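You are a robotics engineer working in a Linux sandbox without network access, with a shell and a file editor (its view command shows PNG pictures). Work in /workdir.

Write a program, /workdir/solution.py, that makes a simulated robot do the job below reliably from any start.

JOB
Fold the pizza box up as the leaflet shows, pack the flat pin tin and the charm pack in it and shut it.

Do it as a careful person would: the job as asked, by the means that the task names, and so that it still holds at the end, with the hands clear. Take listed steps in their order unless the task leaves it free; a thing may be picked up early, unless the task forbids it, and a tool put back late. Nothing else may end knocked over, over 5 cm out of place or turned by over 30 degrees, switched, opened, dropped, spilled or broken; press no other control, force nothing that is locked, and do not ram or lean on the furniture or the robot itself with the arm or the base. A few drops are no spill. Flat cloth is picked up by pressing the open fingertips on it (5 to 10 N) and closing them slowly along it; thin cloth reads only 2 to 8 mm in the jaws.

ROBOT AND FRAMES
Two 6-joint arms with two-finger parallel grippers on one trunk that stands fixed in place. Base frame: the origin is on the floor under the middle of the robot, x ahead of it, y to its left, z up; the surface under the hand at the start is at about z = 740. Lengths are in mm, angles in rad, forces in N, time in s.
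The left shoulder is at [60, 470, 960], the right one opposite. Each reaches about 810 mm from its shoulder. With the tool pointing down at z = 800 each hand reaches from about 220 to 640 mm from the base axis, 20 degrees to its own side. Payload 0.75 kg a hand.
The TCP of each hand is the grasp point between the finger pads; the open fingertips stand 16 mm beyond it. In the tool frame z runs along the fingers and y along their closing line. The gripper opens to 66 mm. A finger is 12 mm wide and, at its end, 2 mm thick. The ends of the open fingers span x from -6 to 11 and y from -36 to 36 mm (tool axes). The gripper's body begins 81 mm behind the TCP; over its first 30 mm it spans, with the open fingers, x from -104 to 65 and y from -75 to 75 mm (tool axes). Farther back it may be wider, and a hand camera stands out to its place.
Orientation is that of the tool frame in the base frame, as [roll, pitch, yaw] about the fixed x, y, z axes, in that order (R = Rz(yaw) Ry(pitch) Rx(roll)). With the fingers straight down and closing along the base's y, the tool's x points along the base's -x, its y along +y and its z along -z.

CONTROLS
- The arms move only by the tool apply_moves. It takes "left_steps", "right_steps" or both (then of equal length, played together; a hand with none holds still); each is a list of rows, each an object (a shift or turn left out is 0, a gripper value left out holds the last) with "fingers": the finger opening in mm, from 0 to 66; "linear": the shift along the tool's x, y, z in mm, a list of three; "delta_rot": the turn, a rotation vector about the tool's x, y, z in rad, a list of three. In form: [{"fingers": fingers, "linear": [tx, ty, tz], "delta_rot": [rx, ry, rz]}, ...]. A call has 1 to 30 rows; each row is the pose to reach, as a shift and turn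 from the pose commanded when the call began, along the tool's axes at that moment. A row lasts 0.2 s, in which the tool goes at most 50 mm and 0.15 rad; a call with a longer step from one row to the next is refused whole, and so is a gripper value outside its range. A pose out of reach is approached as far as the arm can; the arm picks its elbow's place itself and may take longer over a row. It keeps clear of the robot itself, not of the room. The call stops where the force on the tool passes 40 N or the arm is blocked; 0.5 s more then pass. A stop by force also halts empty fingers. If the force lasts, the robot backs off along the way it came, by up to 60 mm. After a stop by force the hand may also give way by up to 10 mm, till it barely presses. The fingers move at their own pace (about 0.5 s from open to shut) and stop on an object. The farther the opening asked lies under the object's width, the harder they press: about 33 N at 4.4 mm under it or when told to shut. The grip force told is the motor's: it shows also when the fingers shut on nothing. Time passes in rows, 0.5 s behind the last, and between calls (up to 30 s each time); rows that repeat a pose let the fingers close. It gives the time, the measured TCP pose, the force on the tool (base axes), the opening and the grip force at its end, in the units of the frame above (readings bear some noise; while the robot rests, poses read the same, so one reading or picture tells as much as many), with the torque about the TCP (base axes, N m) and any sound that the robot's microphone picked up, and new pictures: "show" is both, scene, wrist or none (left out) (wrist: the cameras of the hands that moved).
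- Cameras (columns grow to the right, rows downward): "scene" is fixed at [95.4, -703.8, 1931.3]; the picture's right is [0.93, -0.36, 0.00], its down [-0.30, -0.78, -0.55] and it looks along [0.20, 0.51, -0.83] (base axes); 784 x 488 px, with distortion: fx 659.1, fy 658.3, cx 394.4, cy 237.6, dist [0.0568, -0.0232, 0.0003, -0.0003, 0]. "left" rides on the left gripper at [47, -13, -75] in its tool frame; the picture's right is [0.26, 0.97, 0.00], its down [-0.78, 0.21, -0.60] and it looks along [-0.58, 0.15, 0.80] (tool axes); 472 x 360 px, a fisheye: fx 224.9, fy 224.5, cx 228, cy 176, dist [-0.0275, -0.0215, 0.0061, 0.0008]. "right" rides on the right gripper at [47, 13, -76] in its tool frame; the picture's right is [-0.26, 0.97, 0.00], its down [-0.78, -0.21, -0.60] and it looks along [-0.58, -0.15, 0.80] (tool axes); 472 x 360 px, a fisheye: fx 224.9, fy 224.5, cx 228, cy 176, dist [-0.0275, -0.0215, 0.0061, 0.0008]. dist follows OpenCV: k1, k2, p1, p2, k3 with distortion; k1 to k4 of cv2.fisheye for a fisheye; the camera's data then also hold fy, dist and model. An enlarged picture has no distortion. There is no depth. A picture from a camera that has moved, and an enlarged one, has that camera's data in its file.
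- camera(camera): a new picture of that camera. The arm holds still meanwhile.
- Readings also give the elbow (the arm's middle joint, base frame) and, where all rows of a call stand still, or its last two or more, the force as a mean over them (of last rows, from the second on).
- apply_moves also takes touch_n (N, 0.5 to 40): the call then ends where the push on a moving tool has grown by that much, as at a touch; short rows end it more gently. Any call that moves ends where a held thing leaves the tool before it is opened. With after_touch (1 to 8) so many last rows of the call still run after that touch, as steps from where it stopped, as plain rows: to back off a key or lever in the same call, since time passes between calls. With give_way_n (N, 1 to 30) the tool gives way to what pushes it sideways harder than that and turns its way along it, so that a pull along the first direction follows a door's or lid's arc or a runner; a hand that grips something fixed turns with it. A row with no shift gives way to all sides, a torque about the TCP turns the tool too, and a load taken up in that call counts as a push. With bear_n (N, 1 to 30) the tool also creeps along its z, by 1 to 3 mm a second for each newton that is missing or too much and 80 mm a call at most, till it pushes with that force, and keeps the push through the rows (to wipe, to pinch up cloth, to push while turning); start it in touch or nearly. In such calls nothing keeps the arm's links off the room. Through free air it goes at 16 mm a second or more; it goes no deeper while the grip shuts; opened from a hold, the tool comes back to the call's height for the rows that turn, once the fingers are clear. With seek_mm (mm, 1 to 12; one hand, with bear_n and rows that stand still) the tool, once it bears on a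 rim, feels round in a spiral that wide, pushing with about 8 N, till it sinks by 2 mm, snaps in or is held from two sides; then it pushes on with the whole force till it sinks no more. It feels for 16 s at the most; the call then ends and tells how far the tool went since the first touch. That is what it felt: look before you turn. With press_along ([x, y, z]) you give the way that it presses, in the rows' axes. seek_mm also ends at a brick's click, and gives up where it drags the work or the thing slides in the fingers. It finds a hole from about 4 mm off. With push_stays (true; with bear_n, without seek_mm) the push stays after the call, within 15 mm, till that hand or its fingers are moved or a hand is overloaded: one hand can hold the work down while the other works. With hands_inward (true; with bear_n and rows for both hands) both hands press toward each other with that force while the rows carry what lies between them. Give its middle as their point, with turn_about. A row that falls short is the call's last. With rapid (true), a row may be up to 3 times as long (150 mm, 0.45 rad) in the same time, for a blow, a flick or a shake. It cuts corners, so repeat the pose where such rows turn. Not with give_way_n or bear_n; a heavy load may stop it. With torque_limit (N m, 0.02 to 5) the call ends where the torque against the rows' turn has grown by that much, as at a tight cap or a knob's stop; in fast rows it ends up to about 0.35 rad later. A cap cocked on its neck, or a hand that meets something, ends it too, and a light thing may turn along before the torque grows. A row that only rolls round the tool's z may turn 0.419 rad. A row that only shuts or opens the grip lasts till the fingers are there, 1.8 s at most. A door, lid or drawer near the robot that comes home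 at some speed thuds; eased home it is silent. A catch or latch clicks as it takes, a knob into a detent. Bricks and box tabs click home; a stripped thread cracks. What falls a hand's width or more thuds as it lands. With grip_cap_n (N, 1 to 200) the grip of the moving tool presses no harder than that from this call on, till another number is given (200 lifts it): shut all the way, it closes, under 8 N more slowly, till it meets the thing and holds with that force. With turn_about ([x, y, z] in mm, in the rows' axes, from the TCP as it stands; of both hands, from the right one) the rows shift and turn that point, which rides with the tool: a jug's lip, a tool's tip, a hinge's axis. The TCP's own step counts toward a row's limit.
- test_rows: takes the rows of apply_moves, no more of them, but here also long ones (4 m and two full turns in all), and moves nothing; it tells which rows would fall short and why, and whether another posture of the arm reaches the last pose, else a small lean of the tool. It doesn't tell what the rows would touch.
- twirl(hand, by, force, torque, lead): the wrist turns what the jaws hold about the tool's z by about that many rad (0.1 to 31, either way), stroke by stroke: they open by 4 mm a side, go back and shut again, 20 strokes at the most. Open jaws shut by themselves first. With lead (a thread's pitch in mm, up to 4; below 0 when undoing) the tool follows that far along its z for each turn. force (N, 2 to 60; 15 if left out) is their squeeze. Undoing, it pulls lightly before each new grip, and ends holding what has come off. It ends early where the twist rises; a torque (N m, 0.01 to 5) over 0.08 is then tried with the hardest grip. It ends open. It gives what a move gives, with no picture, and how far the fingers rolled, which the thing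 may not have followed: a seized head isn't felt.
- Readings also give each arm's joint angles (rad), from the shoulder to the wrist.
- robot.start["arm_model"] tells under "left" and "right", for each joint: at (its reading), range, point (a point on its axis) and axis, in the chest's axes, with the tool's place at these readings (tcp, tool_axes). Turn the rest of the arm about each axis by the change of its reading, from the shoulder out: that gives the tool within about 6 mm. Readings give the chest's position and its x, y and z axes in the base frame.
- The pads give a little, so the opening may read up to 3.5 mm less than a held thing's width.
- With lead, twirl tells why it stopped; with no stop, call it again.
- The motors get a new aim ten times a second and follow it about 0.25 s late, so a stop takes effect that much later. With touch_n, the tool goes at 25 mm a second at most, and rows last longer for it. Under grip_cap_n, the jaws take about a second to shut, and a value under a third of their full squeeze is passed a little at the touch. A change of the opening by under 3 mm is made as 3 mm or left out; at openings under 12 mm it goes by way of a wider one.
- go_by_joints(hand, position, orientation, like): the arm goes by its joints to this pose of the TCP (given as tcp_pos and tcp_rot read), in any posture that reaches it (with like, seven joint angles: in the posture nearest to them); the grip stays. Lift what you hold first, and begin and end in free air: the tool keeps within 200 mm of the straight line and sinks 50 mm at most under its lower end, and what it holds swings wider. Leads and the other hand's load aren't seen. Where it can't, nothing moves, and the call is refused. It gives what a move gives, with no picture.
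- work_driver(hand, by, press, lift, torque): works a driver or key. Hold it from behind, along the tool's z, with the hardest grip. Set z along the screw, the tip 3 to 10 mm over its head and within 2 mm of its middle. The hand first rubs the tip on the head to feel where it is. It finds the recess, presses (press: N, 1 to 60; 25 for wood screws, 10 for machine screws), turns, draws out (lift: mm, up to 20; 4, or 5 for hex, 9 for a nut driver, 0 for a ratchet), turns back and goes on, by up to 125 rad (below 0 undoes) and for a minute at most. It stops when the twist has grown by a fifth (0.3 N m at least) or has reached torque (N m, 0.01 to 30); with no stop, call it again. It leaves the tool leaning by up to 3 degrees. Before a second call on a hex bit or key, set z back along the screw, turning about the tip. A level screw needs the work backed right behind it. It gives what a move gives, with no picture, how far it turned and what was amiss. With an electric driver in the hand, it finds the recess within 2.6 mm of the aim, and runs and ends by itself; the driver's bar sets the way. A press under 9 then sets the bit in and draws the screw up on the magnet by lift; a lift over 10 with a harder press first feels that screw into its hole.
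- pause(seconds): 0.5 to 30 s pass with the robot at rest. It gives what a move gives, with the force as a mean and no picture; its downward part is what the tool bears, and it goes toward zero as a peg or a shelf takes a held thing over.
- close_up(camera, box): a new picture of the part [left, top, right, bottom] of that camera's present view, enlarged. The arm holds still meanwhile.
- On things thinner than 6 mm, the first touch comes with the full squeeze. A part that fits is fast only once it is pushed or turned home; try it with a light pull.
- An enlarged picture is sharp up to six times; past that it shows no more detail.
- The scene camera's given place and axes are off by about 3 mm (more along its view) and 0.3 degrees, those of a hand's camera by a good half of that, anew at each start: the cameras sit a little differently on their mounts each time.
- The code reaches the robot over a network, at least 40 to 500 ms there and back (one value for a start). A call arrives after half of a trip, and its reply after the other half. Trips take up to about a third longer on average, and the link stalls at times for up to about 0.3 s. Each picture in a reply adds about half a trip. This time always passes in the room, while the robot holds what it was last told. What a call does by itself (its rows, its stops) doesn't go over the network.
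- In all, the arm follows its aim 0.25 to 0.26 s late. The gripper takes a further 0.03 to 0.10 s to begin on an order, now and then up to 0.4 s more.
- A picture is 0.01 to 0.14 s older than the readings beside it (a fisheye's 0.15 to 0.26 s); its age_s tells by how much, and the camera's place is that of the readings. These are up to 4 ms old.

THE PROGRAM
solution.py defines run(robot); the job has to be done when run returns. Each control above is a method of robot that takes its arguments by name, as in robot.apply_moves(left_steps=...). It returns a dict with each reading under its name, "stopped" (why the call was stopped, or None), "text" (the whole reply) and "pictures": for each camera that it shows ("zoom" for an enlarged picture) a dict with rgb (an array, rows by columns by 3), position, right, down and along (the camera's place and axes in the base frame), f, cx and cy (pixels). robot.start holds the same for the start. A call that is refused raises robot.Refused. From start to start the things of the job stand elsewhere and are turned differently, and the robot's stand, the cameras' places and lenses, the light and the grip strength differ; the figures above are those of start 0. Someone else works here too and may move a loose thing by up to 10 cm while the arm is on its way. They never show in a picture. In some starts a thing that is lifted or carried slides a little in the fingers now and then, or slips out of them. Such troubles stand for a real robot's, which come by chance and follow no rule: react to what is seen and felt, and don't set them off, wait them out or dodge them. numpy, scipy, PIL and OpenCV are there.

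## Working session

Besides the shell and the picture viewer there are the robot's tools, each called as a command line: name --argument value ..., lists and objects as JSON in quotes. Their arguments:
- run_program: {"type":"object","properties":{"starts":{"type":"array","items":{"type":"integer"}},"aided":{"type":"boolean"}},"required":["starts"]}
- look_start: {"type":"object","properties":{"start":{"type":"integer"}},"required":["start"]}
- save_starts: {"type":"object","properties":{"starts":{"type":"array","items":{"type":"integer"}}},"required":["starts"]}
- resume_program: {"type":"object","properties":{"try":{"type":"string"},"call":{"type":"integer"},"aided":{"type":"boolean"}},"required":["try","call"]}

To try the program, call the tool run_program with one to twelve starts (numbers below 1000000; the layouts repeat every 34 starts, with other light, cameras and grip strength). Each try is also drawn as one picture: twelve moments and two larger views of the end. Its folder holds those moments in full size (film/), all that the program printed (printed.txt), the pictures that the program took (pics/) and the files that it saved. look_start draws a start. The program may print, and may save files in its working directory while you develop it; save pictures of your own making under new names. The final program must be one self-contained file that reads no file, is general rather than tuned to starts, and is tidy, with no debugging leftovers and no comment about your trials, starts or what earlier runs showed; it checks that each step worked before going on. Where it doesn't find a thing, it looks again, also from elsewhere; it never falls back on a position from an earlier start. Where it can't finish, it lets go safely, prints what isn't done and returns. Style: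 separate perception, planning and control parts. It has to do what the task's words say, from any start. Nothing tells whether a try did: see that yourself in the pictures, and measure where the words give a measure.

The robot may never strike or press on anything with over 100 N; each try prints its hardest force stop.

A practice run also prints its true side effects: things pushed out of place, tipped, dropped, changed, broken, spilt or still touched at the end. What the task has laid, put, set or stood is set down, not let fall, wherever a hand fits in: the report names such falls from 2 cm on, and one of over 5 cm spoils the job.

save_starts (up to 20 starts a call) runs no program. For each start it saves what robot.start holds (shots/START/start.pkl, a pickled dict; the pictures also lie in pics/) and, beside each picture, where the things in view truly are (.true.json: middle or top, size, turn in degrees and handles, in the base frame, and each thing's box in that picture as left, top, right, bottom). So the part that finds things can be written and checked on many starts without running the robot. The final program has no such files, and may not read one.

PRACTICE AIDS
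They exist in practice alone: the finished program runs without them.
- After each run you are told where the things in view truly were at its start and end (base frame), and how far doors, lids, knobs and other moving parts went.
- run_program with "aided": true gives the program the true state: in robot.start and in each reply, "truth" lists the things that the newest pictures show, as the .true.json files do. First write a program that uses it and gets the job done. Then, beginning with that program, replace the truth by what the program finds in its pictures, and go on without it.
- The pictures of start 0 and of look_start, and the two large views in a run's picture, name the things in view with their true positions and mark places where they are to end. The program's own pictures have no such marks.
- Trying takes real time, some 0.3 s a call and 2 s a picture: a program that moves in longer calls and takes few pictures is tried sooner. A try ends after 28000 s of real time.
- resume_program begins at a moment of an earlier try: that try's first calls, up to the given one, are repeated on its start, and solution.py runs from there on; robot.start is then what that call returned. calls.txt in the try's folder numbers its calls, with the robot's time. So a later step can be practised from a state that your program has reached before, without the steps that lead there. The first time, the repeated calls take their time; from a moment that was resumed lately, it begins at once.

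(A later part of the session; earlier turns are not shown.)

```bash
cd /workdir && cat src/a_geom.py src/c_ctl.py
```

```text
"""Folds a pizza box from its flat blank, packs two things in it and shuts it.

The file has four parts: models (the arms and the box), perception, control and planning.
Lengths are in mm and forces in N; angles are in rad unless their name or use says degrees.
"""
import re
from collections import namedtuple
from types import SimpleNamespace

import cv2
import numpy as np
from scipy.ndimage import gaussian_filter1d
from scipy.spatial.transform import Rotation

X, Y, Z = np.eye(3)
TABLE = 740.0
FINGER_END = 15.6
rad, deg, norm = np.radians, np.degrees, np.linalg.norm


# ======================================================================== models

def vec(*values):
    return np.array(values, float)


def unit(v):
    return np.asarray(v, float) / norm(v)


def turn(v):
    """The rotation matrix of a rotation vector."""
    return Rotation.from_rotvec(v).as_matrix()


def rotvec(R):
    return Rotation.from_matrix(R).as_rotvec()


def rot_y(a):
    c, s = np.cos(a), np.sin(a)
    return np.array([[c, 0, s], [0, 1, 0], [-s, 0, c]])


def rot_z(a):
    c, s = np.cos(a), np.sin(a)
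    return np.array([[c, -s, 0], [s, c, 0], [0, 0, 1]])


def frame(z, y):
    """The tool orientation with the fingers along z and closing as nearly along y as may be."""
    z = unit(z)
    y = unit(y - z * np.dot(y, z))
    return np.c_[np.cross(y, z), y, z]


def wrap(a):
    return (a + np.pi) % (2 * np.pi) - np.pi


class Chain:
    """The kinematics of one arm: waist, shoulder, elbow, forearm roll, wrist pitch, wrist roll."""
    LOW = vec(-3.05, -1.81, .035, -3.05, -1.83, -2.9)
    HIGH = vec(3.05, 1.22, 3.1, 3.05, 2.199, 2.9)
    UPPER, FORE, HAND = vec(59.55, 0, 300), 300., 199.8

    def __init__(self, name):
        left = name == 'left'
        self.shoulder = vec(60, 470 if left else -470, 960)
        self.mirror = vec(-1, 1, 1, -1, 1, -1) if left else np.ones(6)

    def forward(self, q):
        """The TCP, the tool's axes, and each joint's axis and a point on it."""
        R1 = rot_z(q[0])
        R2 = R1 @ rot_y(q[1])
        R3 = R2 @ rot_y(q[2])
        R4 = R3 @ rot_z(q[3])
        R5 = R4 @ rot_y(q[4])
        elbow = self.shoulder + R2 @ self.UPPER
        wrist = elbow + R3[:, 2] * self.FORE
        axes = np.array([Z, R1[:, 1], R2[:, 1], R3[:, 2], R4[:, 1], R5[:, 2]])
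        points = np.array([self.shoulder, self.shoulder, elbow, wrist, wrist, wrist])
        return wrist + R5[:, 2] * self.HAND, R5 @ rot_z(q[5]), axes, points

    def inverse(self, p, R, near=None):
        w = p - R[:, 2] * self.HAND - self.shoulder
        upper, offset = norm(self.UPPER), np.arctan2(self.UPPER[0], self.UPPER[2])
        bend = np.arccos(np.clip((w @ w - upper ** 2 - self.FORE ** 2) / (2 * upper * self.FORE), -1, 1))
        lean = np.arctan2(np.hypot(w[0], w[1]), w[2]) - np.arctan2(self.FORE * np.sin(bend),
                                                                   upper + self.FORE * np.cos(bend))
        arm = vec(np.arctan2(w[1], w[0]), lean - offset, bend + offset)
        M = (rot_z(arm[0]) @ rot_y(lean + bend)).T @ R
        a, b, c = np.arctan2(M[1, 2], M[0, 2]), np.arccos(np.clip(M[2, 2], -1, 1)), np.arctan2(M[2, 1], -M[2, 0])
        both = np.r_[arm, a, b, c], np.r_[arm, wrap(a + np.pi), -b, wrap(c + np.pi)]
        return both[0] if near is None else min(both, key=lambda q: np.abs(q - near).sum())

    def levers(self, q, point, direction):
        """The lever (m) about each joint of a force on a point that is given in the tool frame."""
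        p, R, axes, points = self.forward(q)
        return np.einsum('ij,ij->i', np.cross(p + R @ point - points, direction), axes) / 1000

    def weight_levers(self, q):
        return self.levers(q, vec(10, 0, -110), -Z)


def mirrored(half):
    return half + [(-x, y) for x, y in half[::-1]]


class Box:
    """The blank as a tree of stiff panels. Its frame lies under the middle of the base, y toward the front wall."""
    THICK = 3.
    # name: parent, a point of the crease, the direction away from it, the outline (clockwise; * for each side)
    PANELS = {
        'base': (None, None, None, mirrored([(91.5, 96.5), (91.5, -96.5)])),
        'side*': ('base', (91.5, 0), (1, 0), [(91.5, 93.5), (141, 93.5), (141, -93.5), (91.5, -93.5)]),
        'front ear*': ('side*', (0, 93.5), (0, 1), [(95, 153.7), (129.3, 153.7), (139, 133.6), (139, 93.5), (95, 93.5)]),
        'back ear*': ('side*', (0, -93.5), (0, -1),
                      [(95, -93.5), (139, -93.5), (139, -130.7), (128, -149.8), (95, -149.8)]),
        'front wall': ('base', (0, 96.5), (0, 1), mirrored([(93.4, 145.5), (93.4, 96.5)])),
        'wall top': ('front wall', (0, 145.5), (0, 1), mirrored([(88.9, 152.5), (88.9, 145.5)])),
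        'inner wall': ('wall top', (0, 152.5), (0, 1), mirrored([(86.3, 200.1), (88.6, 152.5)])),
        'back wall': ('base', (0, -96.5), (0, -1), mirrored([(92, -96.5), (92, -146)])),
        'lid': ('back wall', (0, -146), (0, -1), mirrored([(87.3, -146), (87.3, -328.7)])),
        'wing*': ('lid', (87.3, 0), (1, 0), [(87.3, -152.7), (95.3, -152.7), (108.5, -164.2), (119, -180.7),
                                             (128, -198.8), (128, -307), (87.3, -322.5)]),
        'flap': ('lid', (0, -328.7), (0, -1), mirrored([(81.6, -328.7), (70.4, -369.2)])),
    }

    def __init__(self):
        self.parent, self.pivot, self.out, self.outline = {}, {}, {}, {}
        for key, (parent, pivot, out, outline) in self.PANELS.items():
            for s in (-1, 1) if '*' in key else (1,):
                mark = '+' if s > 0 else '-'
                name = key.replace('*', mark)
                self.outline[name] = (np.array(outline) * (s, 1))[::s]
                if parent:
                    self.parent[name] = parent.replace('*', mark)
                    self.pivot[name] = vec(s * pivot[0], pivot[1], self.THICK / 2)
                    self.out[name] = vec(s * out[0], out[1], 0)
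        self.names = list(self.outline)

    def poses(self, folds):
        """For each panel (R, t), which take its points from the flat blank to where these folds (degrees) put them."""
        poses = {'base': (np.eye(3), np.zeros(3))}
        for name, parent in self.parent.items():
            R, t = poses[parent]
            fold = turn(np.cross(self.out[name], Z) * rad(folds.get(name, 0.)))
            poses[name] = R @ fold, t + R @ (self.pivot[name] - fold @ self.pivot[name])
        return poses

    def place(self, panel, point, folds):
        """Where a point of the flat blank comes to lie, and how its panel is turned."""
        R, t = self.poses(folds)[panel]
        return R @ point + t, R

    @staticmethod
    def rests(crease):
        """The ways in which a crease, with those that are folded together with it, may come to rest."""
        if crease in ('front wall', 'wall top', 'inner wall'):
            names = 'front wall', 'wall top', 'inner wall'
            folds = (0, 0, 0), (20, 5, 5), (45, 8, 10), (45, 25, 40), (52, 33, 70), (70, 50, 75), (90, 80, 100)
        elif crease in ('back wall', 'lid'):
            names, folds = ('back wall', 'lid'), ((0, 0), (0, 20), (0, 40), (25, 20), (45, 30), (50, 50), (70, 60), (88, 75), (89, 91))
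        else:
            names, folds = (crease,), [(a,) for a in range(-5, 96, 20)]
        return [dict(zip(names, f)) for f in folds]

    def carries(self, name, panel):
        """Whether the crease of the first panel moves the second."""
        while panel != 'base' and panel != name:
            panel = self.parent[panel]
        return panel == name


BOX = Box()

# colour: weights of red, green and blue that bring it out; stripes: where it has that colour, across its width;
# quarters: the quarter turns from its length along which a hand may come to take it
Thing = namedtuple('Thing', 'name length width colour stripes quarters')
THINGS = (Thing('flat pin tin', 75, 48, (-.6, -.4, 1), ((-24, 24),), (0, 2)),
          Thing('charm pack', 57, 57, (-1.7, 1.7, 0), ((-28.5, -15), (15, 28.5)), (0, 1, 2, 3)))


# ======================================================================== control

class Stopped(Exception):
    """A manoeuvre did not go as planned; it may be tried again."""


class Step:
    """A place in the box's frame for the working point of a hand to go to. What is left out stays as it is.

    R: the tool's axes; push: the force to exert; point: the working point in the tool frame; pace: mm for each row.
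    """

    def __init__(self, at=None, R=None, push=None, fingers=None, point=None, pace=40., wait=0):
        self.at, self.R, self.push, self.fingers, self.point = at, R, push, fingers, point
        self.pace, self.wait = pace, wait

    def moved(self, shift, pace=40.):
        return Step(self.at + shift, self.R, None, self.fingers, self.point, pace)


class Arm:
    """Leads a point of one hand along true places, and aims past them by what sag, friction and a push take away."""
    SAG = vec(0, -2.3, -.1, 0, .3, 0), vec(0, 57.8, 21.9, 108, 55, -148)
    FRICTION = vec(2.7, 5, 6.1, 2.7, 5, 3.8), vec(.2, .585, .5, .23, .1, .06)
    STIFFNESS = vec(250, 260, 500, 55, 100, 30)

    def __init__(self, name, world, reply):
        self.name, self.world, self.chain = name, world, world.chains[name]
        self.toward = Y if name == 'left' else -Y
        self.point, self.push, self.fingers = vec(5, 0, FINGER_END), np.zeros(3), 66.
        self.way, self.trim = np.zeros(6), np.zeros((2, 6))
        self.read(reply)
        self.command, self.goal, self.lost = self.reading, self.q, True

    def read(self, reply):
        name = self.name
        if name + '_tcp_pos' in reply:
            self.reading = vec(*reply[name + '_tcp_pos']), Rotation.from_euler('xyz', reply[name + '_tcp_rot']).as_matrix()
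            self.q = self.chain.inverse(*self.reading, np.delete(reply[name + '_joint angles'], 2) * self.chain.mirror)
            self.opening = reply[name + '_opening']

    def pose(self, q=None):
        """The true place of the working point and the tool's true axes."""
        p, R = self.world.into_box(*self.world.tool(self.name, self.q if q is None else q))
        return p + R @ self.point, R

    def aim(self):
        return self.pose(self.goal)

    def miss(self):
        return self.pose()[0] - self.aim()[0]

    def joints(self, p, R, near):
        o, B = self.world.box()
        return self.world.readings(self.name, o + B @ p, B @ R, near)

    def levers(self, q, point, push):
        return self.chain.levers(q, point, self.world.box()[1] @ push)

    def band(self, q, point, push):
        """The middle and the half width of the band in which each joint comes to rest off its command."""
        bend = self.SAG[1] * self.chain.weight_levers(q) - 1000 * self.levers(q, point, push) / self.STIFFNESS
        return (self.SAG[0] + bend) / 1000, (self.FRICTION[0] + self.FRICTION[1] * np.abs(bend)) / 1000

    def reaches(self, steps):
        """Whether the arm gets through these steps with room to spare in all joints, and is never nearly stretched."""
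        now = (*self.aim(), self.point, np.zeros(3))
        for step in steps:
            at, R, point, push = now = [old if new is None else new
                                        for old, new in zip(now, (step.at, step.R, step.point, step.push))]
            q = self.joints(at - R @ point, R, None)
            middle, half = self.band(q, point, push)
            if q[2] < .73 or (q - middle - half < Chain.LOW + .05).any() or (q - middle + half > Chain.HIGH - .02).any():
                return False
        return True

    def shares(self):
        return np.array([1 + self.way, 1 - self.way]) / 2

    def rows(self, steps):
        """The commanded poses and openings for these steps, one for each row."""
        rows, last = [], self.command
        for step in steps:
            self.point = self.point if step.point is None else step.point
            (p0, R0), f0 = self.aim(), self.push
            p1, R1, f1 = (old if new is None else np.asarray(new, float)
                          for old, new in ((p0, step.at), (R0, step.R), (f0, step.push)))
            self.fingers = self.fingers if step.fingers is None else step.fingers
            swing = rotvec(R0.T @ R1)
            count = int(max(norm(p1 - p0) / step.pace, norm(swing) / min(.13, step.pace / 150), norm(f1 - f0) / 4)) + 1
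            for share in np.arange(1, count + 1) / count:
                R = R0 @ turn(swing * share)
                q = self.joints(p0 + (p1 - p0) * share - R @ self.point, R, self.goal)
                self.way = np.clip(self.way + (q - self.goal) / .002, -1, 1)
                self.goal, self.push = q, f0 + (f1 - f0) * share
                middle, half = self.band(q, self.point, self.push)
                p, R = self.chain.forward(q - middle + self.way * half - (self.shares() * self.trim).sum(0))[:2]
                rest = rotvec(last[1].T @ R)
                parts = int(max(norm(p - last[0]) / 48, norm(rest) / .145)) + 1
                rows += [(last[0] + (p - last[0]) * k / parts, last[1] @ turn(rest * k / parts), self.fingers)
                         for k in range(1, parts + 1)]
                last = p, R
            rows += [(*last, self.fingers)] * step.wait
        return rows

    def relative(self, rows):
        p0, R0 = self.command
        return [dict(linear=((p - p0) @ R0).tolist(), delta_rot=rotvec(R0.T @ R).tolist(), fingers=float(f)) for p, R, f in rows]

    def halted(self, for_good):
        """After a stop the robot commands the pose that it has, with an allowance for sag."""
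        self.command = self.chain.forward(self.q - .73 * self.band(self.q, self.point, np.zeros(3))[0])[:2]
        self.lost = True
        if for_good:
            self.goal, self.push = self.q, np.zeros(3)

    def learn(self):
        """Notes, after a free move, by how much each joint missed on its present way."""
        self.trim = np.clip(self.trim + .4 * self.shares() * (self.q - self.goal), -.006, .006)


class Rig:
    """The robot: plays steps with one hand or both and takes pictures."""
    MOST_ROWS = 30

    def __init__(self, robot, world):
        self.robot, self.world, self.clicks = robot, world, 0
        self.arms = [Arm(name, world, robot.start) for name in ('left', 'right')]
        self.last = self.arms[0]

    def call(self, control, **arguments):
        try:
            reply = getattr(self.robot, control)(**arguments)
        except self.robot.Refused as refusal:
            raise Stopped(f'a call was refused: {refusal}')
        self.clicks += reply['text'].partition('heard:')[2].count('click')
        for arm in self.arms:
            arm.read(reply)
        return reply

    def play(self, plans, carrying=False, **options):
        """Plays each arm's steps, all at once. Card that slides out from between the jaws is no reason to stop."""
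        rows, self.last = {arm: arm.rows(steps) for arm, steps in plans.items()}, next(iter(plans))
        while any(rows.values()):
            length = max(map(len, rows.values()))
            rows = {arm: r + r[-1:] * (length - len(r)) for arm, r in rows.items()}
            done = min(length, self.MOST_ROWS)
            reply = self.call('apply_moves', **{arm.name + '_steps': arm.relative(r[:done]) for arm, r in rows.items()}, **options)
            trouble = reply['stopped'] or ('out of reach' in reply['text'] and 'a pose was out of reach')
            if trouble:
                rows = {arm: rows.get(arm, [(*arm.command, arm.fingers)] * length) for arm in self.arms}
                slid = re.search(r'row (\d+).*held thing left', trouble)
                for arm in self.arms:
                    arm.halted(for_good=carrying or not slid)
                if carrying or not slid:
                    raise Stopped(trouble)
                done = min(int(slid[1]), done) - 1
            else:
                for arm, r in rows.items():
                    arm.command = r[done - 1][:2]
            rows = {arm: r[done:] for arm, r in rows.items()}

    def move(self, arm, *steps, **options):
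        self.play({arm: steps}, **options)

    def go(self, arm, step, over=100.):
        """Takes a hand to a step's place in free air: up, across at that height or higher, and down."""
        arm.point = vec(5, 0, FINGER_END)
        at, steps = arm.aim()[0], []
        if arm.push.any():
            steps += [Step(push=np.zeros(3)), Step(at + 15 * Z, pace=8)]
        if at[2] < over:
            steps.append(Step(at + max(over - at[2], 15) * Z, pace=25))
        if step.at[2] < over:
            steps.append(step.moved((over - step.at[2]) * Z))
        self.move(arm, *steps, step.moved(0, 25 if step.at[2] < over else 40))
        arm.learn()

    def insist(self, arm, most):
        """Pushes harder, up to that force, till the hand has got to its aim."""
        along = unit(arm.push)
        give = 1000 * (arm.levers(arm.q, arm.point, along) ** 2 / arm.STIFFNESS).sum()
        while -arm.miss() @ along > .8 and norm(arm.push) < most - .01:
            force = norm(arm.push) + max(2, -arm.miss() @ along / give)
            self.move(arm, Step(push=along * min(force, most), wait=1))

    def sync(self, arm, lift=15.):
        """Makes the commanded pose known exactly, by going to one in the free air just above the present pose."""
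        p, R = arm.reading[0] + lift * Z, arm.reading[1]
        self.call('go_by_joints', hand=arm.name, position=p.tolist(), like=np.insert(arm.q * arm.chain.mirror, 2, 0).tolist(),
                  orientation=Rotation.from_matrix(R).as_euler('xyz').tolist())
        arm.command, arm.goal, arm.push, arm.lost = (p, R), arm.q, np.zeros(3), False
        middle, half = arm.band(arm.q, arm.point, arm.push)
        arm.way = np.clip((arm.chain.inverse(p, R, arm.q) - arm.q + middle) / half, -1, 1)

    def picture(self, name):
        return View(self.call('camera', camera=name)['pictures'][name])
```

```bash
cd /workdir && sed -n 255,400p src/d_plan.py
```

```text
        come, over, back = best()
        self.move(arm, *come, *over)
        self.rig.insist(arm, most)
        self.move(arm, *back)
        self.stand_back(arm)
        splayed = {ear: -8 for ear, side in BOX.parent.items() if side == crease.name and self.fold(ear) < 10}
        self.review(arm, {crease.name: max(rest_after(target), min(target - 5, 84)), **splayed})

    def turn_ear(self, arm, s, end, target=167.):
        """Turns an ear of a raised side in, well past its place, with a finger that stands upright behind it."""
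        side, ear = sided('side', s), sided('front ear' if end > 0 else 'back ear', s)

        def plan(lean, tilt0):
            start, stance = self.fold(ear), Stance(s * X, end * Y, lean, 0)

            def step(fold, wall=82., **more):
                at = BOX.place(ear, vec(s * 104, end * 131.5, 0), {side: wall, ear: fold})[0]
                at = np.maximum(at - s * X * np.interp(fold, (85, 100), (0, 2.4)), (-np.inf, -np.inf, 13))
                return stance.step(at, np.interp(fold, (50, 100, 150), (tilt0, 0, -12)), np.interp(fold, (95, 125), (66, 0)), **more)
            over = [step(start - 28, pace=15)] + [step(a, pace=8) for a in np.linspace(start - 15, target, 20)] + [Step(wait=1)]
            back = [step(a, 77, pace=12) for a in np.linspace(target, rest_after(target) - 15, 8)]
            return [over[0].moved(70 * Z + s * 22 * X)], over, back + [back[-1].moved(80 * Z + end * 30 * Y, 20)]

        def best():
            return first_in_reach(arm, (plan(*p) for p in ((30, 16), (24, 16), (18, 16), (30, 10), (35, 6), (40, 3), (45, 0), (52, 0))))
        self.approach(arm, best()[0][0])
        _, over, back = best()
        self.move(arm, *over, grip_cap_n=25)
        if norm(arm.miss()) > 12:
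            raise Stopped('the finger did not get round with the ear')
        self.move(arm, *back)
        self.stand_back(arm, back=0)
        self.review(arm, {ear: 87, side: 74})

    def roll_over(self, entry):
        """Gets a finger under the lifted front strip, stands the front wall up and rolls the strip over the ears."""
        arm, names = self.left, ('front wall', 'wall top', 'inner wall')

        def step(folds, lever=36., force=0., **more):
            total, folds = sum(folds), dict(zip(names, folds))
            at, R = BOX.place('inner wall', vec(np.interp(total, (30, 75), (entry, -10)), 152.5 + lever if total > 77 else 200, -1.2), folds)
            at = np.maximum(at + 1.2 * Y - (total <= 77) * vec(0, 2.5, 11), (-np.inf, -np.inf, 4))
            span = max(BOX.place('front wall', vec(0, 149, 0), folds)[0][1] + 2 - at[1], 0)
            tilt = np.clip(np.arctan2(at[2] - 28, span), 0, rad(35)) if total > 120 else rad(35)
            return Stance(Y, -X, np.interp(total, (100, 200), (8, 28)), 8).step(
                at, deg(tilt), min(span / np.cos(tilt), 66), -1, push=force * np.minimum(R @ Z, (1, -.2, 1)), **more)
        self.approach(arm, step([self.fold(n) for n in names]).moved(20 * Y + 60 * Z))
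        wall, top, inner = now = [self.fold(n) for n in names]
        self.move(arm, step(now).moved(14 * Y, 15), step(now).moved(5 * Y, 10),
                  *[step((a, top + 6, inner + 6), pace=8) for a in np.linspace(wall, 90, 18)], grip_cap_n=200)
        # The wall top has to fold first and press the ears down: so the finger pushes close to it before it slides on.
        keys = [(top + 6, inner + 6, 36, 4), (top / 2 + 40, inner + 10, 20, 10), (70, inner + 8, 12, 17),
                (95, inner + 8, 12, 22), (95, inner / 2 + 35, 24, 9), (92, 62, 36, 6)]
        level, down = ([step((90, *k[:2]), *k[2:], pace=7) for a, b in zip(part, part[1:]) for k in np.linspace(a, b, 6)[1:]]
                       for part in (keys[:4], keys[3:]))
        self.move(arm, *level, Step(wait=2))
        self.move(arm, *down)
        if norm(arm.miss()) > 15:
            raise Stopped('the strip did not roll over')

    def latch(self):
        """Squeezes the rolled wall low down till its tabs are over their slots, and rocks the grip to work them in."""
        arm = self.left

        def step(tilt, thickness=10., **more):
            at = vec(-10, 98, 51) - 34 * vec(0, np.sin(rad(tilt)), np.cos(rad(tilt)))
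            return Stance(Y, -X, 28 - .7 * tilt, 8).step(at, tilt, thickness - 34 * np.sin(rad(tilt)), pace=6, **more)
        self.park(self.right)
        for _ in range(3):
            self.move(arm, step(-15, 27), Step(fingers=0, wait=4), step(0, fingers=0, push=-4 * Z, wait=1))
            if arm.opening < 10.5:
                break
        self.move(arm, step(-20, fingers=0, push=-14 * Z, wait=2), Step(fingers=30, push=self.NO_PUSH, wait=2),
                  step(0, 30).moved(10 * Y, 8), step(0, 30).moved(10 * Y + 60 * Z, 15))
        self.park(arm)
        self.review(arm, {'front wall': 90, 'wall top': 78, 'inner wall': 101, 'side+': 89, 'side-': 89}, 1.5)

    def press_wall(self, x):
        """Presses the latched front wall home with the back of a finger, laid across it."""
        arm, step = self.left, self.BEFORE.step((x, 78, 52.5), 55, 0, pace=3)
        self.approach(arm, step.moved(60 * Z))
        self.move(arm, step.moved(8 * Z, 10), step, Step(push=-25 * Z, wait=2))
        self.move(arm, Step(push=self.NO_PUSH), step.moved(15 * Z, 8), step.moved(70 * Z))
        self.review(arm, {'front wall': 90, 'wall top': 90, 'inner wall': 90}, 1.)

    def twist(self, name, point, heading, closing, lower_lid):
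        """Takes a panel on the rim of the lifted lid by its faces and turns it up about its crease."""
        arm, target = self.right, 118.

        def step(fold, level=1., out=0., **more):
            folds = {'back wall': self.fold('back wall') * level, 'lid': self.fold('lid') * level, name: fold}
            at, R = BOX.place(name, point - out * heading, folds)
            return Step(at, R @ frame(heading, closing), point=vec(5, 0, FINGER_END), **more)

        def level(fold):
            return np.interp(fold, (20, 100), (1, 0)) if lower_lid else 1
        self.rig.go(arm, step(self.fold(name), out=80, fingers=40))
        start, rest = self.fold(name), rest_after(target) - 4
        self.move(arm, step(start, out=45, pace=15), step(start, pace=8), Step(fingers=0, wait=4), grip_cap_n=200)
        if not 1.2 < arm.opening < 5:
            raise Stopped('the jaws missed the card')
        self.move(arm, *[step(a, level(a), pace=16) for a in np.linspace(start, target, 18)], Step(wait=1))
        self.move(arm, *[step(a, level(target), pace=18) for a in np.linspace(target, rest, 8)], Step(fingers=24, wait=2),
                  step(rest, level(target), 45, pace=10), step(rest, level(target), 90))
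        self.stand_back(arm)
        self.review(arm, {name: rest, 'lid': 6 if lower_lid else self.fold('lid') - 2})

    def under_lid(self, wall, lid, reach, off=1.5, ahead=0., up=0., pace=8.):
        """The step that puts the shut fingers under the lid, that far from its crease."""
        at, R = BOX.place('lid', vec(0, -146 - reach, -off), {'back wall': wall, 'lid': lid})
        at[2] = max(at[2], 2.6)
        tilt = min(np.interp(at[2], (2, 20, 45, 60), (49, 57, 66, 70)), np.interp(wall + lid, (110, 180), (70, 25)))
        return self.BEHIND.step(at, tilt, 0, push=ahead * Y + up * R @ Z, pace=pace)

    def raise_lid(self):
        """Gets under the lid's end, lifts it and stands the back wall up by the lid's root."""
        arm, step = self.right, self.under_lid
        self.approach(arm, step(0, 0, 250, -100))
        self.move(arm, step(0, 0, 235, -14, pace=15), step(0, 0, 228, -5, pace=4), step(0, 0, 222, pace=4),
                  step(0, 0, 182, pace=5), step(0, 0, 176, ahead=4, pace=3))
        self.move(arm, *[step(0, a, np.interp(a, (15, 45, 65), (176, 165, 140)), ahead=np.interp(a, (10, 35), (3, 1)), pace=10)
                         for a in np.r_[2:21:1.5, 24:67:4]])
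        self.move(arm, *[step(0, 67, reach, up=100 / reach, pace=10) for reach in (110, 80, 60, 45, 32)],
                  *[step(a, np.interp(a, (0, 20, 45, 72), (67, 58, 48, 41)), 32, up=4, pace=5) for a in np.linspace(0, 70, 13)])
        self.move(arm, step(50, 35, 32), step(25, 30, 40, 15), step(25, 30, 70, 40, pace=15), step(25, 30, 150, 110, pace=20))
        self.release(self.left, {'back wall': 24, 'lid': 18})

    @staticmethod
    def on_lid(wall, lid, reach, off=0.):
        return BOX.place('lid', vec(0, -146 - reach, -off), {'back wall': wall, 'lid': lid})[0]

    def straddle(self, upper, lower, ahead, down=0., pace=4.):
        """The step that puts one fingertip on the back wall and the other one on the lid."""
        span = upper - lower
        return self.BEHIND.step(lower, deg(np.arctan2(span[2], span[1])), min(norm(span), 66), push=ahead * Y - down * Z, pace=pace)

    def pitch_lid(self, gape, ahead, down):
        """The step in which the wide open fingers keep the back wall upright and the lid that far from shut."""
        lower, reaches = vec(0, -98, 42), (40, 70)
        reach = np.interp(66, [norm(self.on_lid(90, 90 - gape, r) - lower) for r in reaches], reaches)
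        return self.straddle(self.on_lid(90, 90 - gape, reach), lower, ahead, down)

    def on_flap(self, gape, flap, tilt, off=0., inward=0., down=0., pace=4.):
        """The step that puts a pad on the outside of the flap."""
        at, R = BOX.place('flap', vec(0, -357.7, -off), {'back wall': 90, 'lid': 90 - gape, 'flap': flap})
        return self.BEFORE.step(at, tilt, 50, push=inward * R @ Z - down * Z, pace=pace)
```

```bash
cd /workdir && cat src/b_see.py
```

```text
# ======================================================================== perception

class View:
    """A picture with its lens, its log brightness and a mask that leaves out the dark arms."""

    def __init__(self, picture):
        self.data = picture
        self.rgb = np.array(picture['rgb'], np.uint8, order='C')
        self.position = np.array(picture['position'], float)
        self.axes = np.c_[picture['right'], picture['down'], picture['along']].astype(float)
        rgb = self.rgb.astype(np.float32)
        self.light = np.log(rgb + 10) @ np.float32([.25, .35, .4])
        dark = (cv2.GaussianBlur(rgb[..., 0], (0, 0), 1) < 50).astype(np.uint8)
        dark = cv2.morphologyEx(dark, cv2.MORPH_OPEN, np.ones((5, 5), np.uint8))
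        self.clear = (1 - cv2.dilate(dark, np.ones((9, 9), np.uint8))).astype(np.float32)

    def pixels(self, d):
        """Where points that are given in the camera's axes show in the picture."""
        c, (x, y, z) = self.data, np.moveaxis(d, -1, 0)
        k = c.get('dist')
        if c.get('model') == 'fisheye':
            r = np.maximum(np.hypot(x, y), 1e-9)
            a = np.arctan2(r, z)
            s = a * np.polyval([k[3], k[2], k[1], k[0], 1], np.minimum(a * a, 2.5)) / r
            u, v = x * s, y * s
        else:
            u, v = x / np.maximum(z, 1), y / np.maximum(z, 1)
            if c.get('model') == 'radial':
                r2 = np.minimum(u * u + v * v, 1)
                s = np.polyval([k[4], k[1], k[0], 1], r2)
                u, v = (u * s + 2 * k[2] * u * v + k[3] * (r2 + 2 * u * u),
                        v * s + 2 * k[3] * u * v + k[2] * (r2 + 2 * v * v))
        return np.stack([c['cx'] + c['f'] * u, c['cy'] + c.get('fy', c['f']) * v], -1)

    def project(self, points, pose=None):
        position, axes = pose or (self.position, self.axes)
        return self.pixels((points - position) @ axes)

    def hide(self, corners, pose):
        """Leaves out a convex body."""
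        edges = np.linspace(corners[:, None], corners[None], 6).reshape(-1, 3)
        outline = cv2.convexHull(np.int32(self.project(edges, pose)))
        for image in (self.clear, self.rgb):
            cv2.fillConvexPoly(image, outline, 0)
            cv2.polylines(image, [outline], True, 0, 9)


def sample(image, uv):
    uv = np.asarray(uv, np.float32)
    return cv2.remap(image, uv[..., 0], uv[..., 1], cv2.INTER_LINEAR, borderValue=0)


def peaks(score, offsets):
    """The place and height of the highest point in each row of scores; no height where it lies at an end."""
    k = score[:, 1:-1].argmax(1) + 1
    before, top, after = (score[np.arange(len(score)), k + i] for i in (-1, 0, 1))
    shift = np.clip((after - before) / (2 * np.maximum(2 * top - before - after, 1e-9)), -1, 1)
    return offsets[k] + shift * (offsets[1] - offsets[0]), top * (top >= before) * (top >= after)


class Marks:
    """Points along the box's rims, lines and corners. Each has two borders, a and b, and a direction.

    The borders of a rim are those of the cut edge; a line is a slot or an open crease; a corner is a folded crease,
    with its inside and outside. Some marks are there only while a crease is open (-1) or folded (1).
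    """
    RIM, LINE, CORNER = range(3)
    RIMS = [
        ('side*', [(141, 92), (141, -92)]),
        ('front ear*', [(97, 153.7), (129.3, 153.7), (139, 133.6), (139, 96)]),
        ('back ear*', [(139, -96), (139, -130.7), (128, -149.8), (104, -149.8)]),
        ('inner wall', [(0, 200.1), (31, 200.1)]), ('inner wall', [(35, 202.7), (65, 202.7)]),
        ('inner wall', [(69, 200.1), (86.3, 200.1), (88.3, 157)]),
        ('wing*', [(100, -156.8), (108.5, -164.2), (119, -180.7), (128, -198.8), (128, -307), (89, -321.9)]),
        ('flap', [(81, -331), (70.4, -369.2), (0, -369.2)]),
        ('front wall', [(93.4, 143), (93.4, 100)], 'side*', 1), ('back wall', [(92, -100), (92, -143)], 'side*', 1),
    ]
    LINES = [
        ('base', [(91.5, 88), (91.5, -90)], 'side*', -1, 4), ('base', [(0, -96.5), (88, -96.5)], 'back wall', -1, 4),
        ('base', [(0, 97), (28, 97)], 'front wall', -1, 4), ('base', [(34, 90.3), (67.5, 90.3)], 'inner wall', -1, 4.3),
        ('back wall', [(0, -146), (85, -146)], 'lid', -1, 4), ('lid', [(87.3, -156), (87.3, -320)], 'wing*', -1, 4),
        ('lid', [(0, -328.7), (78, -328.7)], 'flap', -1, 4),
        ('side*', [(98, 94), (137, 94)], 'side*', -1, 4), ('side*', [(98, -94), (137, -94)], 'side*', -1, 4),
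        ('front wall', [(94.2, 100), (94.2, 143)], 'side*', -1, 1.6), ('back wall', [(93.5, -100), (93.5, -143)], 'side*', -1, 3),
    ]
    CORNERS = [
        ('side*', [(91.5, 88), (91.5, -88)]), ('front ear*', [(97, 93.5), (137, 93.5)]), ('back ear*', [(137, -93.5), (97, -93.5)]),
        ('front wall', [(0, 96.5), (90, 96.5)]), ('wall top', [(0, 145.5), (86, 145.5)]), ('inner wall', [(0, 152.5), (86, 152.5)]),
        ('back wall', [(90, -96.5), (0, -96.5)]), ('lid', [(85, -146), (0, -146)]), ('wing*', [(87.3, -156), (87.3, -320)]),
        ('flap', [(78, -328.7), (0, -328.7)]),
    ]

    def __init__(self):
        rows = []
        for kind, entries in enumerate((self.RIMS, self.LINES, [(name, line, name, 1) for name, line in self.CORNERS])):
            rows += [row for entry in entries for s in (1, -1) for row in self.lay_out(s, kind, *entry)]
        self.flat, self.kind, self.panel, self.crease, self.state = (np.array(c) for c in zip(*rows))
        self.carried = np.array([[BOX.carries(name, panel) for name in BOX.parent] for panel in BOX.names])[self.panel]

    @staticmethod
    def lay_out(s, kind, panel, line, crease='base', state=0, width=0., step=5.):
        panel, crease = (BOX.names.index(name.replace('*', '+' if s > 0 else '-')) for name in (panel, crease))
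        for p, q in zip(line, line[1:]):
            p, q = vec(*p, BOX.THICK), vec(*q, BOX.THICK)
            along, count = unit(q - p), max(1, round(norm(q - p) / step))
            across = np.cross(Z, along)
            for m in np.linspace(p, q, 2 * count + 1)[1::2]:
                a, b = (m - across * width / 2, m + across * width / 2) if width else (m, m - Z * BOX.THICK)
                yield np.array([a, b, along, across, Z]) * (s, 1, 1), kind, panel, crease, state

    @staticmethod
    def in_sight(points, eye, poses):
        """Which points no panel hides from the eye."""
        free, points = np.ones(len(points), bool), points + (eye - points) / norm(eye - points, axis=1)[:, None]
        for name, (R, t) in poses.items():
            e, p, corners = (eye - t) @ R, (points - t) @ R, BOX.outline[name]
            inward = (np.roll(corners, -1, 0) - corners)[:, ::-1] * (1, -1)
            for z in (.6, BOX.THICK - .6):
                share = (z - e[2]) / (p[:, 2] - e[2] + 1e-9)
                hit = e[:2] + share[:, None] * (p - e)[:, :2]
                inside = (hit @ inward.T > (corners * inward).sum(1) + .5 * norm(inward, axis=1)).all(1)
                free &= ~(inside & (share > 0) & (share < 1))
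        return free

    def seen_from(self, eye, folds):
        """The marks that are in sight at these folds, in the box's frame, and how they move with each fold."""
        poses = BOX.poses(folds)
        R, t = (np.array([poses[n][i] for n in BOX.names]) for i in (0, 1))
        a, b, along, across, up = np.einsum('nij,nkj->kni', R[self.panel], self.flat)
        a, b, fold = a + t[self.panel], b + t[self.panel], rad([folds.get(n, 0.) for n in BOX.names])[self.crease]
        middle, half, corner = (a + b) / 2, fold[:, None] / 2, (self.kind == self.CORNER)[:, None]
        inward = (up * np.cos(half) + across * np.sin(half)) * BOX.THICK / 2
        a, b = np.where(corner, middle + inward / np.cos(half), a), np.where(corner, middle - inward, b)
        there = self.state * (fold - rad(30)) >= 0
        free = self.in_sight(np.r_[a, b], eye, poses).reshape(2, -1) & there
        lying = (up[:, 2] > .99) & (a[:, 2] < 8) & ~corner[:, 0]
        a, b, keep = np.where(free[0][:, None], a, b), np.where((free[1] | lying)[:, None], b, a), free.any(0)
        pivots, axes = (np.einsum('nij,nj->ni', R[1:], v) for v in (list(BOX.pivot.values()), np.cross(list(BOX.out.values()), Z)))
        motion = np.cross(axes, a[keep, None] - pivots - t[1:]) * self.carried[keep, :, None] * rad(1)
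        return SimpleNamespace(motion=motion, **{k: v[keep] for k, v in dict(
            a=a, b=b, along=along, across=across, lying=lying, kind=self.kind, panel=self.panel).items()})


MARKS = Marks()


class Overhead:
    """A picture redrawn as seen from straight above, true for what lies at one height."""

    def __init__(self, view, pose, height, low, high, step):
        self.origin, self.step = vec(*low, height), step
        x, y = np.mgrid[low[0]:high[0]:step, low[1]:high[1]:step]
        uv = view.project(np.dstack([x, y, np.full(x.shape, height)]), pose)
        self.rgb, self.light, self.clear = (sample(image, uv) for image in (view.rgb, view.light, view.clear))

    def seek(self, image, mask, points, normals, degrees, signed):
        """The score, place and turn at which the points best lie on edges of an image, which rises (if signed) along the normals."""
        power, slope = 1 if signed else 2, np.dstack(np.gradient(cv2.GaussianBlur(image, (0, 0), .8))) @ (1, 1j)
        edges = np.tanh(np.abs(slope) / .015) * np.exp(1j * power * np.angle(slope)) * cv2.erode(np.float32(mask), np.ones((5, 5)))
        edges, radius, found = np.float32([edges.real, edges.imag]), int(norm(points, axis=1).max() / self.step) + 5, []
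        for yaw in rad(degrees):
            i, j = np.rint(radius + (points @ rot_z(yaw).T)[:, :2] / self.step).astype(int).T
            shape, angle = np.zeros((2, 2 * radius + 1, 2 * radius + 1)), power * (np.arctan2(normals[:, 1], normals[:, 0]) + yaw)
            shape[:, i, j] = np.cos(angle), np.sin(angle)
            score = sum(cv2.filter2D(e, -1, cv2.GaussianBlur(s, (0, 0), .75 * power), borderType=cv2.BORDER_CONSTANT)
                        for e, s in zip(edges, shape))
            k = np.unravel_index(score.argmax(), score.shape)
            found.append((score[k] / len(points), self.origin + vec(*k, 0) * self.step, yaw))
        return max(found, key=lambda f: f[0])


def find_box(view, pose, folds, near):
    """The x, y and turn of the box, wherever it lies on the table; None if it is not seen."""
    eye, top = pose[0] - near, Overhead(view, pose, TABLE, (150, -600), (750, 500), 2.)
    marks = MARKS.seen_from(eye, folds)
    points, ahead = (eye + (p - eye) * eye[2] / (eye[2] - p[:, 2:]) for p in (marks.a, marks.a + marks.along))
    score, place, yaw = top.seek(top.light, top.clear, points, np.cross(Z, ahead - points), range(-45, 46, 3), False)
    return vec(place[0], place[1], yaw) if score > .2 else None


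def find_things(view, pose):
    """The middle of the top and the axes of each thing that a picture shows, found by the borders of its coloured stripes."""
    top, found = Overhead(view, pose, TABLE + 22, (200, -200), (720, 540), 1.5), {}
    colours, shown = np.log(top.rgb + np.float32(10)), top.rgb.max(2) > 40
    # Only edges near cool colours count: the table, the board and the card are warm.
    cool = np.clip(cv2.blur(colours[..., 2] - colours[..., 0], (3, 3)) / .15 + 1, 0, 1) * cv2.erode(np.uint8(shown), np.ones((5, 5)))
    cool = cv2.dilate(cool, np.ones((11, 11))) * shown
    for thing in THINGS:
        corners = np.array([[(-1, a, 0), (1, a, 0), (1, b, 0), (-1, b, 0)] for a, b in thing.stripes]) * (thing.length / 2, 1, 1)
        points, normals = np.array([(point, np.cross(Z, q - p)) for c in corners for p, q in zip(c, np.roll(c, -1, 0))
                                    for point in np.linspace(p, q, int(norm(q - p) / 2.5))[1:-1]]).swapaxes(0, 1)
        score, place, yaw = top.seek(colours @ thing.colour, cool, points, normals, range(0, 180, 4), True)
        find_things.debug = getattr(find_things, 'debug', [])[-1:] + [(score, place, yaw)]
        found[thing] = score, place, rot_z(yaw)
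    return {thing: (place, axes) for thing, (score, place, axes) in found.items()
            if score > .64 and all(score >= s for s, p, _ in found.values() if norm(p - place) < 40)}


class Fit:
    """Finds the place of a camera in the box's frame, and the box's folds, from the box's marks in its picture.

    A change is a shift of the camera, a turn about it and a change of each fold.
    """
    GOOD, CHANCE = .52, .38

    def __init__(self, view, pose, folds, covariance):
        self.view, self.start, self.prior = view, (pose, folds), np.linalg.inv(covariance)
        self.change, self.information = np.zeros(len(covariance)), np.zeros_like(covariance)
        self.hits, self.panels = np.zeros(0, bool), np.zeros(0, int)

    def measure(self, span):
        """For each mark: how well it fits at each offset across its line, its offset for each change, and its panel."""
        view, ((eye, axes), folds) = self.view, self.start
        pose = eye + self.change[:3], turn(self.change[3:6]) @ axes
        m = MARKS.seen_from(pose[0], {name: folds[name] + d for name, d in zip(BOX.parent, self.change[6:])})
        uv = view.project(m.a, pose)
        tangent = view.project(m.a + m.along, pose) - uv
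        scale = norm(tangent, axis=1) + 1e-9
        normal = tangent[:, ::-1] * (1, -1) / scale[:, None]

        def offset(points):
            return ((view.project(points, pose) - uv) * normal).sum(1)
        normal *= np.where(offset(m.a + m.across) < 0, -1, 1)[:, None]
        offsets = np.arange(-span - 8, span + 8.1, .5)
        light, clear = 0, (((m.a - pose[0]) @ pose[1][:, 2] > 20) & (scale > .25))[:, None]
        for k in range(-2, 3):
            grid = (uv + tangent * k)[:, None] + normal[:, None] * offsets[:, None]
            light, clear = light + sample(view.light, grid) / 5, clear * sample(view.clear, grid)
        slope = 2 * gaussian_filter1d(light, 1.6, axis=1, order=1)
        slope = np.float32(np.tanh((slope - gaussian_filter1d(slope, 8, axis=1)) / np.where(m.lying, .04, .08)[:, None]) * clear)
        rows, columns = np.mgrid[:len(uv), 16:len(offsets) - 16]

        def slope_at(shift):
            return sample(slope, np.dstack([columns + 2 * shift[:, None], rows]))
        width = offset(m.b)
        dark = np.where((m.kind == MARKS.RIM) & (width <= 0), 0, np.clip(width, 2, 8))
        first, second = (slope_at((np.maximum(width, 0) + k * dark) / 2) for k in (-1, 1))
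        score = np.where((m.lying | (m.kind == MARKS.LINE))[:, None], np.where(dark[:, None] > 0, .7 * (second - first), first),
                         (np.abs(slope_at(0 * width)) + np.abs(slope_at(width))) / 2) * np.minimum(scale, 1)[:, None]
        gradient = np.stack([offset(m.a + e * .1) * 10 for e in (X, Y, Z)], 1)
        jacobian = np.c_[-gradient, np.cross(gradient, m.a - pose[0]), np.einsum('nki,ni->nk', m.motion, gradient)]
        seen = clear[:, len(offsets) // 2] > .5 if span < 5 else np.abs(score).max(1) > 0
        self.debug = uv[seen], normal[seen], width[seen]
        return offsets[16:-16], score[seen], jacobian[seen], m.panel[seen]

    def search(self, span, rng):
        """Draws changes, keeps the best and draws again round them."""
        offsets, score, J, _ = self.measure(span)
        if len(J) < 20:
            return
        score, rows = np.maximum(score, 0) ** 1.5, np.arange(len(J))
        basis = np.linalg.cholesky(np.linalg.inv(self.prior / 2.5 + J.T @ J / len(J) * 12 / span ** 2))
        basis = basis @ np.linalg.svd(J @ basis, full_matrices=False)[2][:8].T
        mean, spread, J = np.zeros(8), np.eye(8), J @ basis
        for i in range(10):
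            draws = mean + rng.standard_normal((600 if i else 5000, 8)) @ np.linalg.cholesky(spread).T
            draws[0] = mean
            soft = gaussian_filter1d(score, np.clip(np.sqrt(((J @ spread) * J).sum(1).mean()) / 2, .5, 4), axis=1)
            soft[:, [0, -1]] = 0
            where = np.clip(np.rint((draws @ J.T + span) * 2), 0, len(offsets) - 1).astype(int)
            changes = self.change + draws @ basis.T
            best = draws[np.argsort(.4 * ((changes @ self.prior) * changes).sum(1) - soft[rows, where].sum(1))[:25]]
            mean = best.mean(0) if i else best[0]
            spread = .8 * (best - mean).T @ (best - mean) / len(best) + .2 * spread
        self.change = self.change + basis @ mean

    def refine(self):
        offsets, score, J, self.panels = self.measure(3)
        miss, height = peaks(score, offsets)
        weight = .25 * height * (height > .08) / (1 + (miss / .8) ** 2)
        self.information, self.hits = J.T @ (J * weight[:, None]), (height > .08) & (np.abs(miss) < 1)
        self.change = self.change + np.linalg.solve(self.information + self.prior, J.T @ (weight * miss) - self.prior @ self.change)

    def run(self, rng, scatter):
        self.change = scatter * rng.multivariate_normal(self.change, np.linalg.inv(self.prior))
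        J = self.measure(3)[2]
        if len(J) > 40:
            span = int(np.clip(4 * np.sqrt((np.linalg.solve(self.prior, J.T) * J.T).sum(0).mean()), 12, 40))
            while span > 3:
                self.search(span, rng)
                span //= 3
            for _ in range(6):
                self.refine()
        return self

    def share(self, crease='base'):
        """The share of all marks, or of those that a crease moves, that lie on edges; none if too few are in sight to tell."""
        hits = self.hits[np.array([BOX.carries(crease, panel) for panel in BOX.names])[self.panels]]
        return max(hits.mean(), .01) if len(hits) > 10 and len(self.hits) > 60 else 0.

    def confirms(self, *creases):
        return all(self.share(crease) > self.GOOD for crease in ('base', *creases))

    def merit(self):
        return (self.hits - .45).sum()


class World:
    """A Kalman filter for the box's place and for how each hand truly stands against its readings.

    An arm's numbers: six joint offsets, three for bending under weight, a shift and a tilt of its foot, and a shift
    and a turn of its camera on the mount. The box's numbers: x, y and its turn about z.
    """
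    ARM_SPREAD = np.r_[rad([1, .6, .6, 2.7, 2.3, 3.8, .5, 1.5, 3]), 7, 5, 5, rad([.3, .3]), 1.6, 1.6, 1.7, rad([.17] * 3)]
    PICTURE_SPREAD = np.r_[.4, .4, .4, rad([.1, .1, .1])]
    MOUNTS = {'right': (vec(48, 12.5, -75.8), np.array([[-.256, .9667, 0], [-.7757, -.2054, -.5967], [-.5768, -.1528, .8025]]).T),
              'left': (vec(48, -12.5, -75.8), np.array([[.256, .9667, 0], [-.7757, .2054, -.5967], [-.5768, .1528, .8025]]).T)}
    # Cuts through a finger: its ends along the tool's x, its thickness and the cut's place along z.
    FINGER = [(2, 9, 2.5, 16), (-11, 20, 23, -34), (-12, 21, 32, -39), (-14, 22, 34, -50), (-18, 24, 32, -72)]
    PARTS = {'left': slice(0, 20), 'right': slice(20, 40), 'box': slice(40, 43), 'folds': slice(43, None)}

    def __init__(self):
        self.chains = {name: Chain(name) for name in self.MOUNTS}
        self.P = np.diag(np.r_[self.ARM_SPREAD, self.ARM_SPREAD, 100, 100, 1, [.01] * len(BOX.parent)] ** 2)
        self.x, self.fast, self.rng = np.zeros(len(self.P)), set(), np.random.default_rng(0)
        for name, chain in self.chains.items():
            self.x[self.PARTS[name].start + 6] = rad(.4)
            for y in (0, chain.shoulder[1] / 2):
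                q = chain.inverse(vec(400, y, 800), frame(-Z, Y))
                H = self.slopes(lambda x: self.tool(name, q, x))[:3]
                self.update(H, np.eye(3) / 7 ** 2, chain.forward(q)[0] - self.tool(name, q)[0])

    def state(self):
        return self.x.copy(), self.P.copy()

    def restore(self, state):
        self.x, self.P = (a.copy() for a in state)

    def update(self, H, information, miss):
        gain = self.P @ H.T @ np.linalg.solve(information @ H @ self.P @ H.T + np.eye(len(H)), information)
        self.x = self.x + gain @ miss
        self.P = self.P - gain @ H @ self.P
        self.P = (self.P + self.P.T) / 2

    def slopes(self, pose_of):
        """How a pose shifts and turns with each number of the filter."""
        p, R = pose_of(self.x)
        moved = [pose_of(self.x + e) for e in np.eye(len(self.x)) * 1e-5]
        return np.array([np.r_[a - p, rotvec(A @ R.T)] for a, A in moved]).T / 1e-5

    def joint_errors(self, name, q, e):
        levers = self.chains[name].weight_levers(q)
        return e[:6] + vec(0, e[6], e[7], 0, e[8], 0) * levers

    def tool(self, name, q, x=None):
        """The true pose of a tool at these joint readings."""
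        e, chain = (self.x if x is None else x)[self.PARTS[name]], self.chains[name]
        p, R = chain.forward(q + self.joint_errors(name, q, e))[:2]
        tilt = turn(np.r_[e[12:14], 0])
        return chain.shoulder + e[9:12] + tilt @ (p - chain.shoulder), tilt @ R

    def readings(self, name, p, R, near=None):
        """The joint readings at which a tool truly has this pose."""
        e, chain = self.x[self.PARTS[name]], self.chains[name]
        tilt = turn(np.r_[e[12:14], 0])
        q = chain.inverse(chain.shoulder + (p - chain.shoulder - e[9:12]) @ tilt, tilt.T @ R, near)
        return q - self.joint_errors(name, q, e)

    def box(self, x=None):
        e = (self.x if x is None else x)[self.PARTS['box']]
        return vec(e[0], e[1], TABLE), rot_z(e[2])

    def camera(self, name, q, x=None):
        """The true pose of a hand's camera."""
        e, (p, R) = (self.x if x is None else x)[self.PARTS[name]], self.tool(name, q, x)
        place, axes = self.MOUNTS[name]
        return p + R @ (place + e[14:17]), R @ turn(e[17:20]) @ axes

    def into_box(self, p, R, x=None):
        o, B = self.box(x)
        return (p - o) @ B, B.T @ R

    def camera_in_box(self, name, q, x=None):
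        return self.into_box(*self.camera(name, q, x), x)

    def set_box(self, place, spread):
        part = self.PARTS['box']
        self.x[part], self.P[part], self.P[:, part] = place, 0, 0
        self.loosen_box(*spread)

    def loosen_box(self, shift, degrees, about=(0, 0)):
        part, swing = self.PARTS['box'], vec(about[1], -about[0], 1) * rad(degrees)
        self.P[part, part] += np.diag([shift, shift, 0]) ** 2 + np.outer(swing, swing)

    def folds(self):
        return dict(zip(BOX.parent, self.x[self.PARTS['folds']]))

    def set_folds(self, folds, spread):
        for name, fold in folds.items():
            i = self.PARTS['folds'].start + list(BOX.parent).index(name)
            self.x[i], self.P[i], self.P[:, i] = fold, 0, 0
            self.P[i, i] = spread ** 2

    def fasten(self, folds):
        self.set_folds(folds, .5)
        self.fast |= set(folds)

    def loosen_folds(self, degrees):
        part = self.PARTS['folds']
        self.P[part, part] += np.diag([degrees * (1 if abs(fold) > 3 else .2) * (name not in self.fast)
                                       for name, fold in self.folds().items()]) ** 2

    def feel(self, name, q, point, height):
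        """Learns from a point of the tool that rests at a known height."""
        def place(x=None):
            p, R = self.tool(name, q, x)
            return p + R @ point, R
        miss = height - place()[0][2:]
        if abs(miss[0]) < 4:
            self.update(self.slopes(place)[2:3], np.eye(1) / .25 ** 2, miss)

    def see_fingers(self, name, view, opening):
        """Finds the camera's shift on its mount from the outlines of the open fingers."""
        far = 1 if name == 'left' else -1
        lines = [(s, a, b) for s in (1, -1) for a, b in (((2.5, 0, 15.6), (7.5, 0, 15.6)), ((10.5, 4.25, 11), (14.9, 12.7, -10)))]
        lines.append((far, (-.9, 0, 10), (-9.5, 0, -30)))
        points = np.array([np.linspace(a, b, 8) * (1, s, 1) + Y * s * opening / 2 for s, a, b in lines])
        along = np.repeat([unit(p[-1] - p[0]) for p in points], 8, 0)
        points, (place, axes), shift = points.reshape(-1, 3), self.MOUNTS[name], np.zeros(3)
        grey = view.rgb.astype(np.float32).mean(2)
        for span, tolerance in ((9, 4), (7, 1.5), (4, .5), (2.5, .5)):
            uv = view.project(points, (place + shift, axes))
            normal = (view.project(points + along * .1, (place + shift, axes)) - uv)[:, ::-1] * (1, -1)
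            normal /= norm(normal, axis=1)[:, None]
            offsets = np.arange(-span, span + .1, .25)
            profile = sample(grey, uv[:, None] + normal[:, None] * offsets[:, None])
            miss, height = peaks(np.abs(gaussian_filter1d(profile, 3, axis=1, order=1)), offsets)
            J = np.stack([((view.project(points, (place + shift + e * .1, axes)) - uv) * normal).sum(1) * 10
                          for e in (X, Y, Z)], 1)
            weight = (height > 2) / (1 + (miss / tolerance) ** 2)
            shift += np.linalg.solve(J.T @ (J * weight[:, None]) + np.eye(3) * .1, J.T @ (weight * miss) - shift * .1)
        if weight.mean() > .6:
            H = np.eye(len(self.x))[self.PARTS[name]][14:17]
            self.update(H, np.eye(3) / .5 ** 2, shift - H @ self.x)
        return weight.mean() > .6

    def hide_fingers(self, name, view, opening):
        for s in (1, -1):
            for part in (self.FINGER[:2], self.FINGER[1:]):
                corners = [(x, s * (y + opening / 2), z) for *ends, thick, z in part for x in ends for y in (0, thick)]
                view.hide(np.array(corners), self.MOUNTS[name])

    def see_box(self, name, q, view, scatter=0.):
        """Fits the box to a hand's picture and, if it fits, learns from it. Gives the fit."""
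        H = np.r_[self.slopes(lambda x: self.camera_in_box(name, q, x)), np.eye(len(self.x))[self.PARTS['folds']]]
        noise = np.diag(np.r_[self.PICTURE_SPREAD, [.2] * len(BOX.parent)] ** 2)
        fit = Fit(view, self.camera_in_box(name, q), self.folds(), H @ self.P @ H.T + noise).run(self.rng, scatter)
        if fit.confirms():
            own = fit.information + np.eye(len(H)) * 1e-6
            self.update(H, np.linalg.inv(np.linalg.inv(own) + noise), np.linalg.solve(own, (own + fit.prior) @ fit.change))
        return fit

    def follow_box(self, name, q, view, expected=(), spread=4., doubted=()):
        """Fits the box with the expected folds. Where marks are missing, tries whether it has slid or a doubted crease stands otherwise."""
        before = self.state()

        def attempt(slid, folds=None):
            self.restore(before)
            self.loosen_box(slid, slid / 3)
            self.loosen_folds(5 if folds else 0)
            self.set_folds(folds or dict(expected), 7 if folds else spread)
            fit = self.see_box(name, q, view, .6 * (slid > 0))
            return SimpleNamespace(slid=slid, folds=folds or {}, fit=fit, after=self.state(),
                                   merit=fit.merit() - slid / 400 * len(fit.hits) - 6 * bool(folds))
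        best = plain = attempt(0)
        for slid, enough in ((5, .64), (5, .58), (12, .55), (12, .52), (12, .5)):
            if 0 < best.fit.share() < enough:
                best = max(best, attempt(slid), key=lambda a: a.merit)
        for crease in (name for name in doubted if name not in self.fast):
            if 0 < best.fit.share(crease) < Fit.GOOD:
                others = [attempt(best.slid, {**best.folds, **folds}) for folds in BOX.rests(crease)]
                best = max([best] + [a for a in others if a.fit.share(crease) > best.fit.share(crease) + .1], key=lambda a: a.merit)
        self.restore((best if best.fit.confirms() else plain).after)
        best.fit.as_expected = not best.folds
        return best.fit
```

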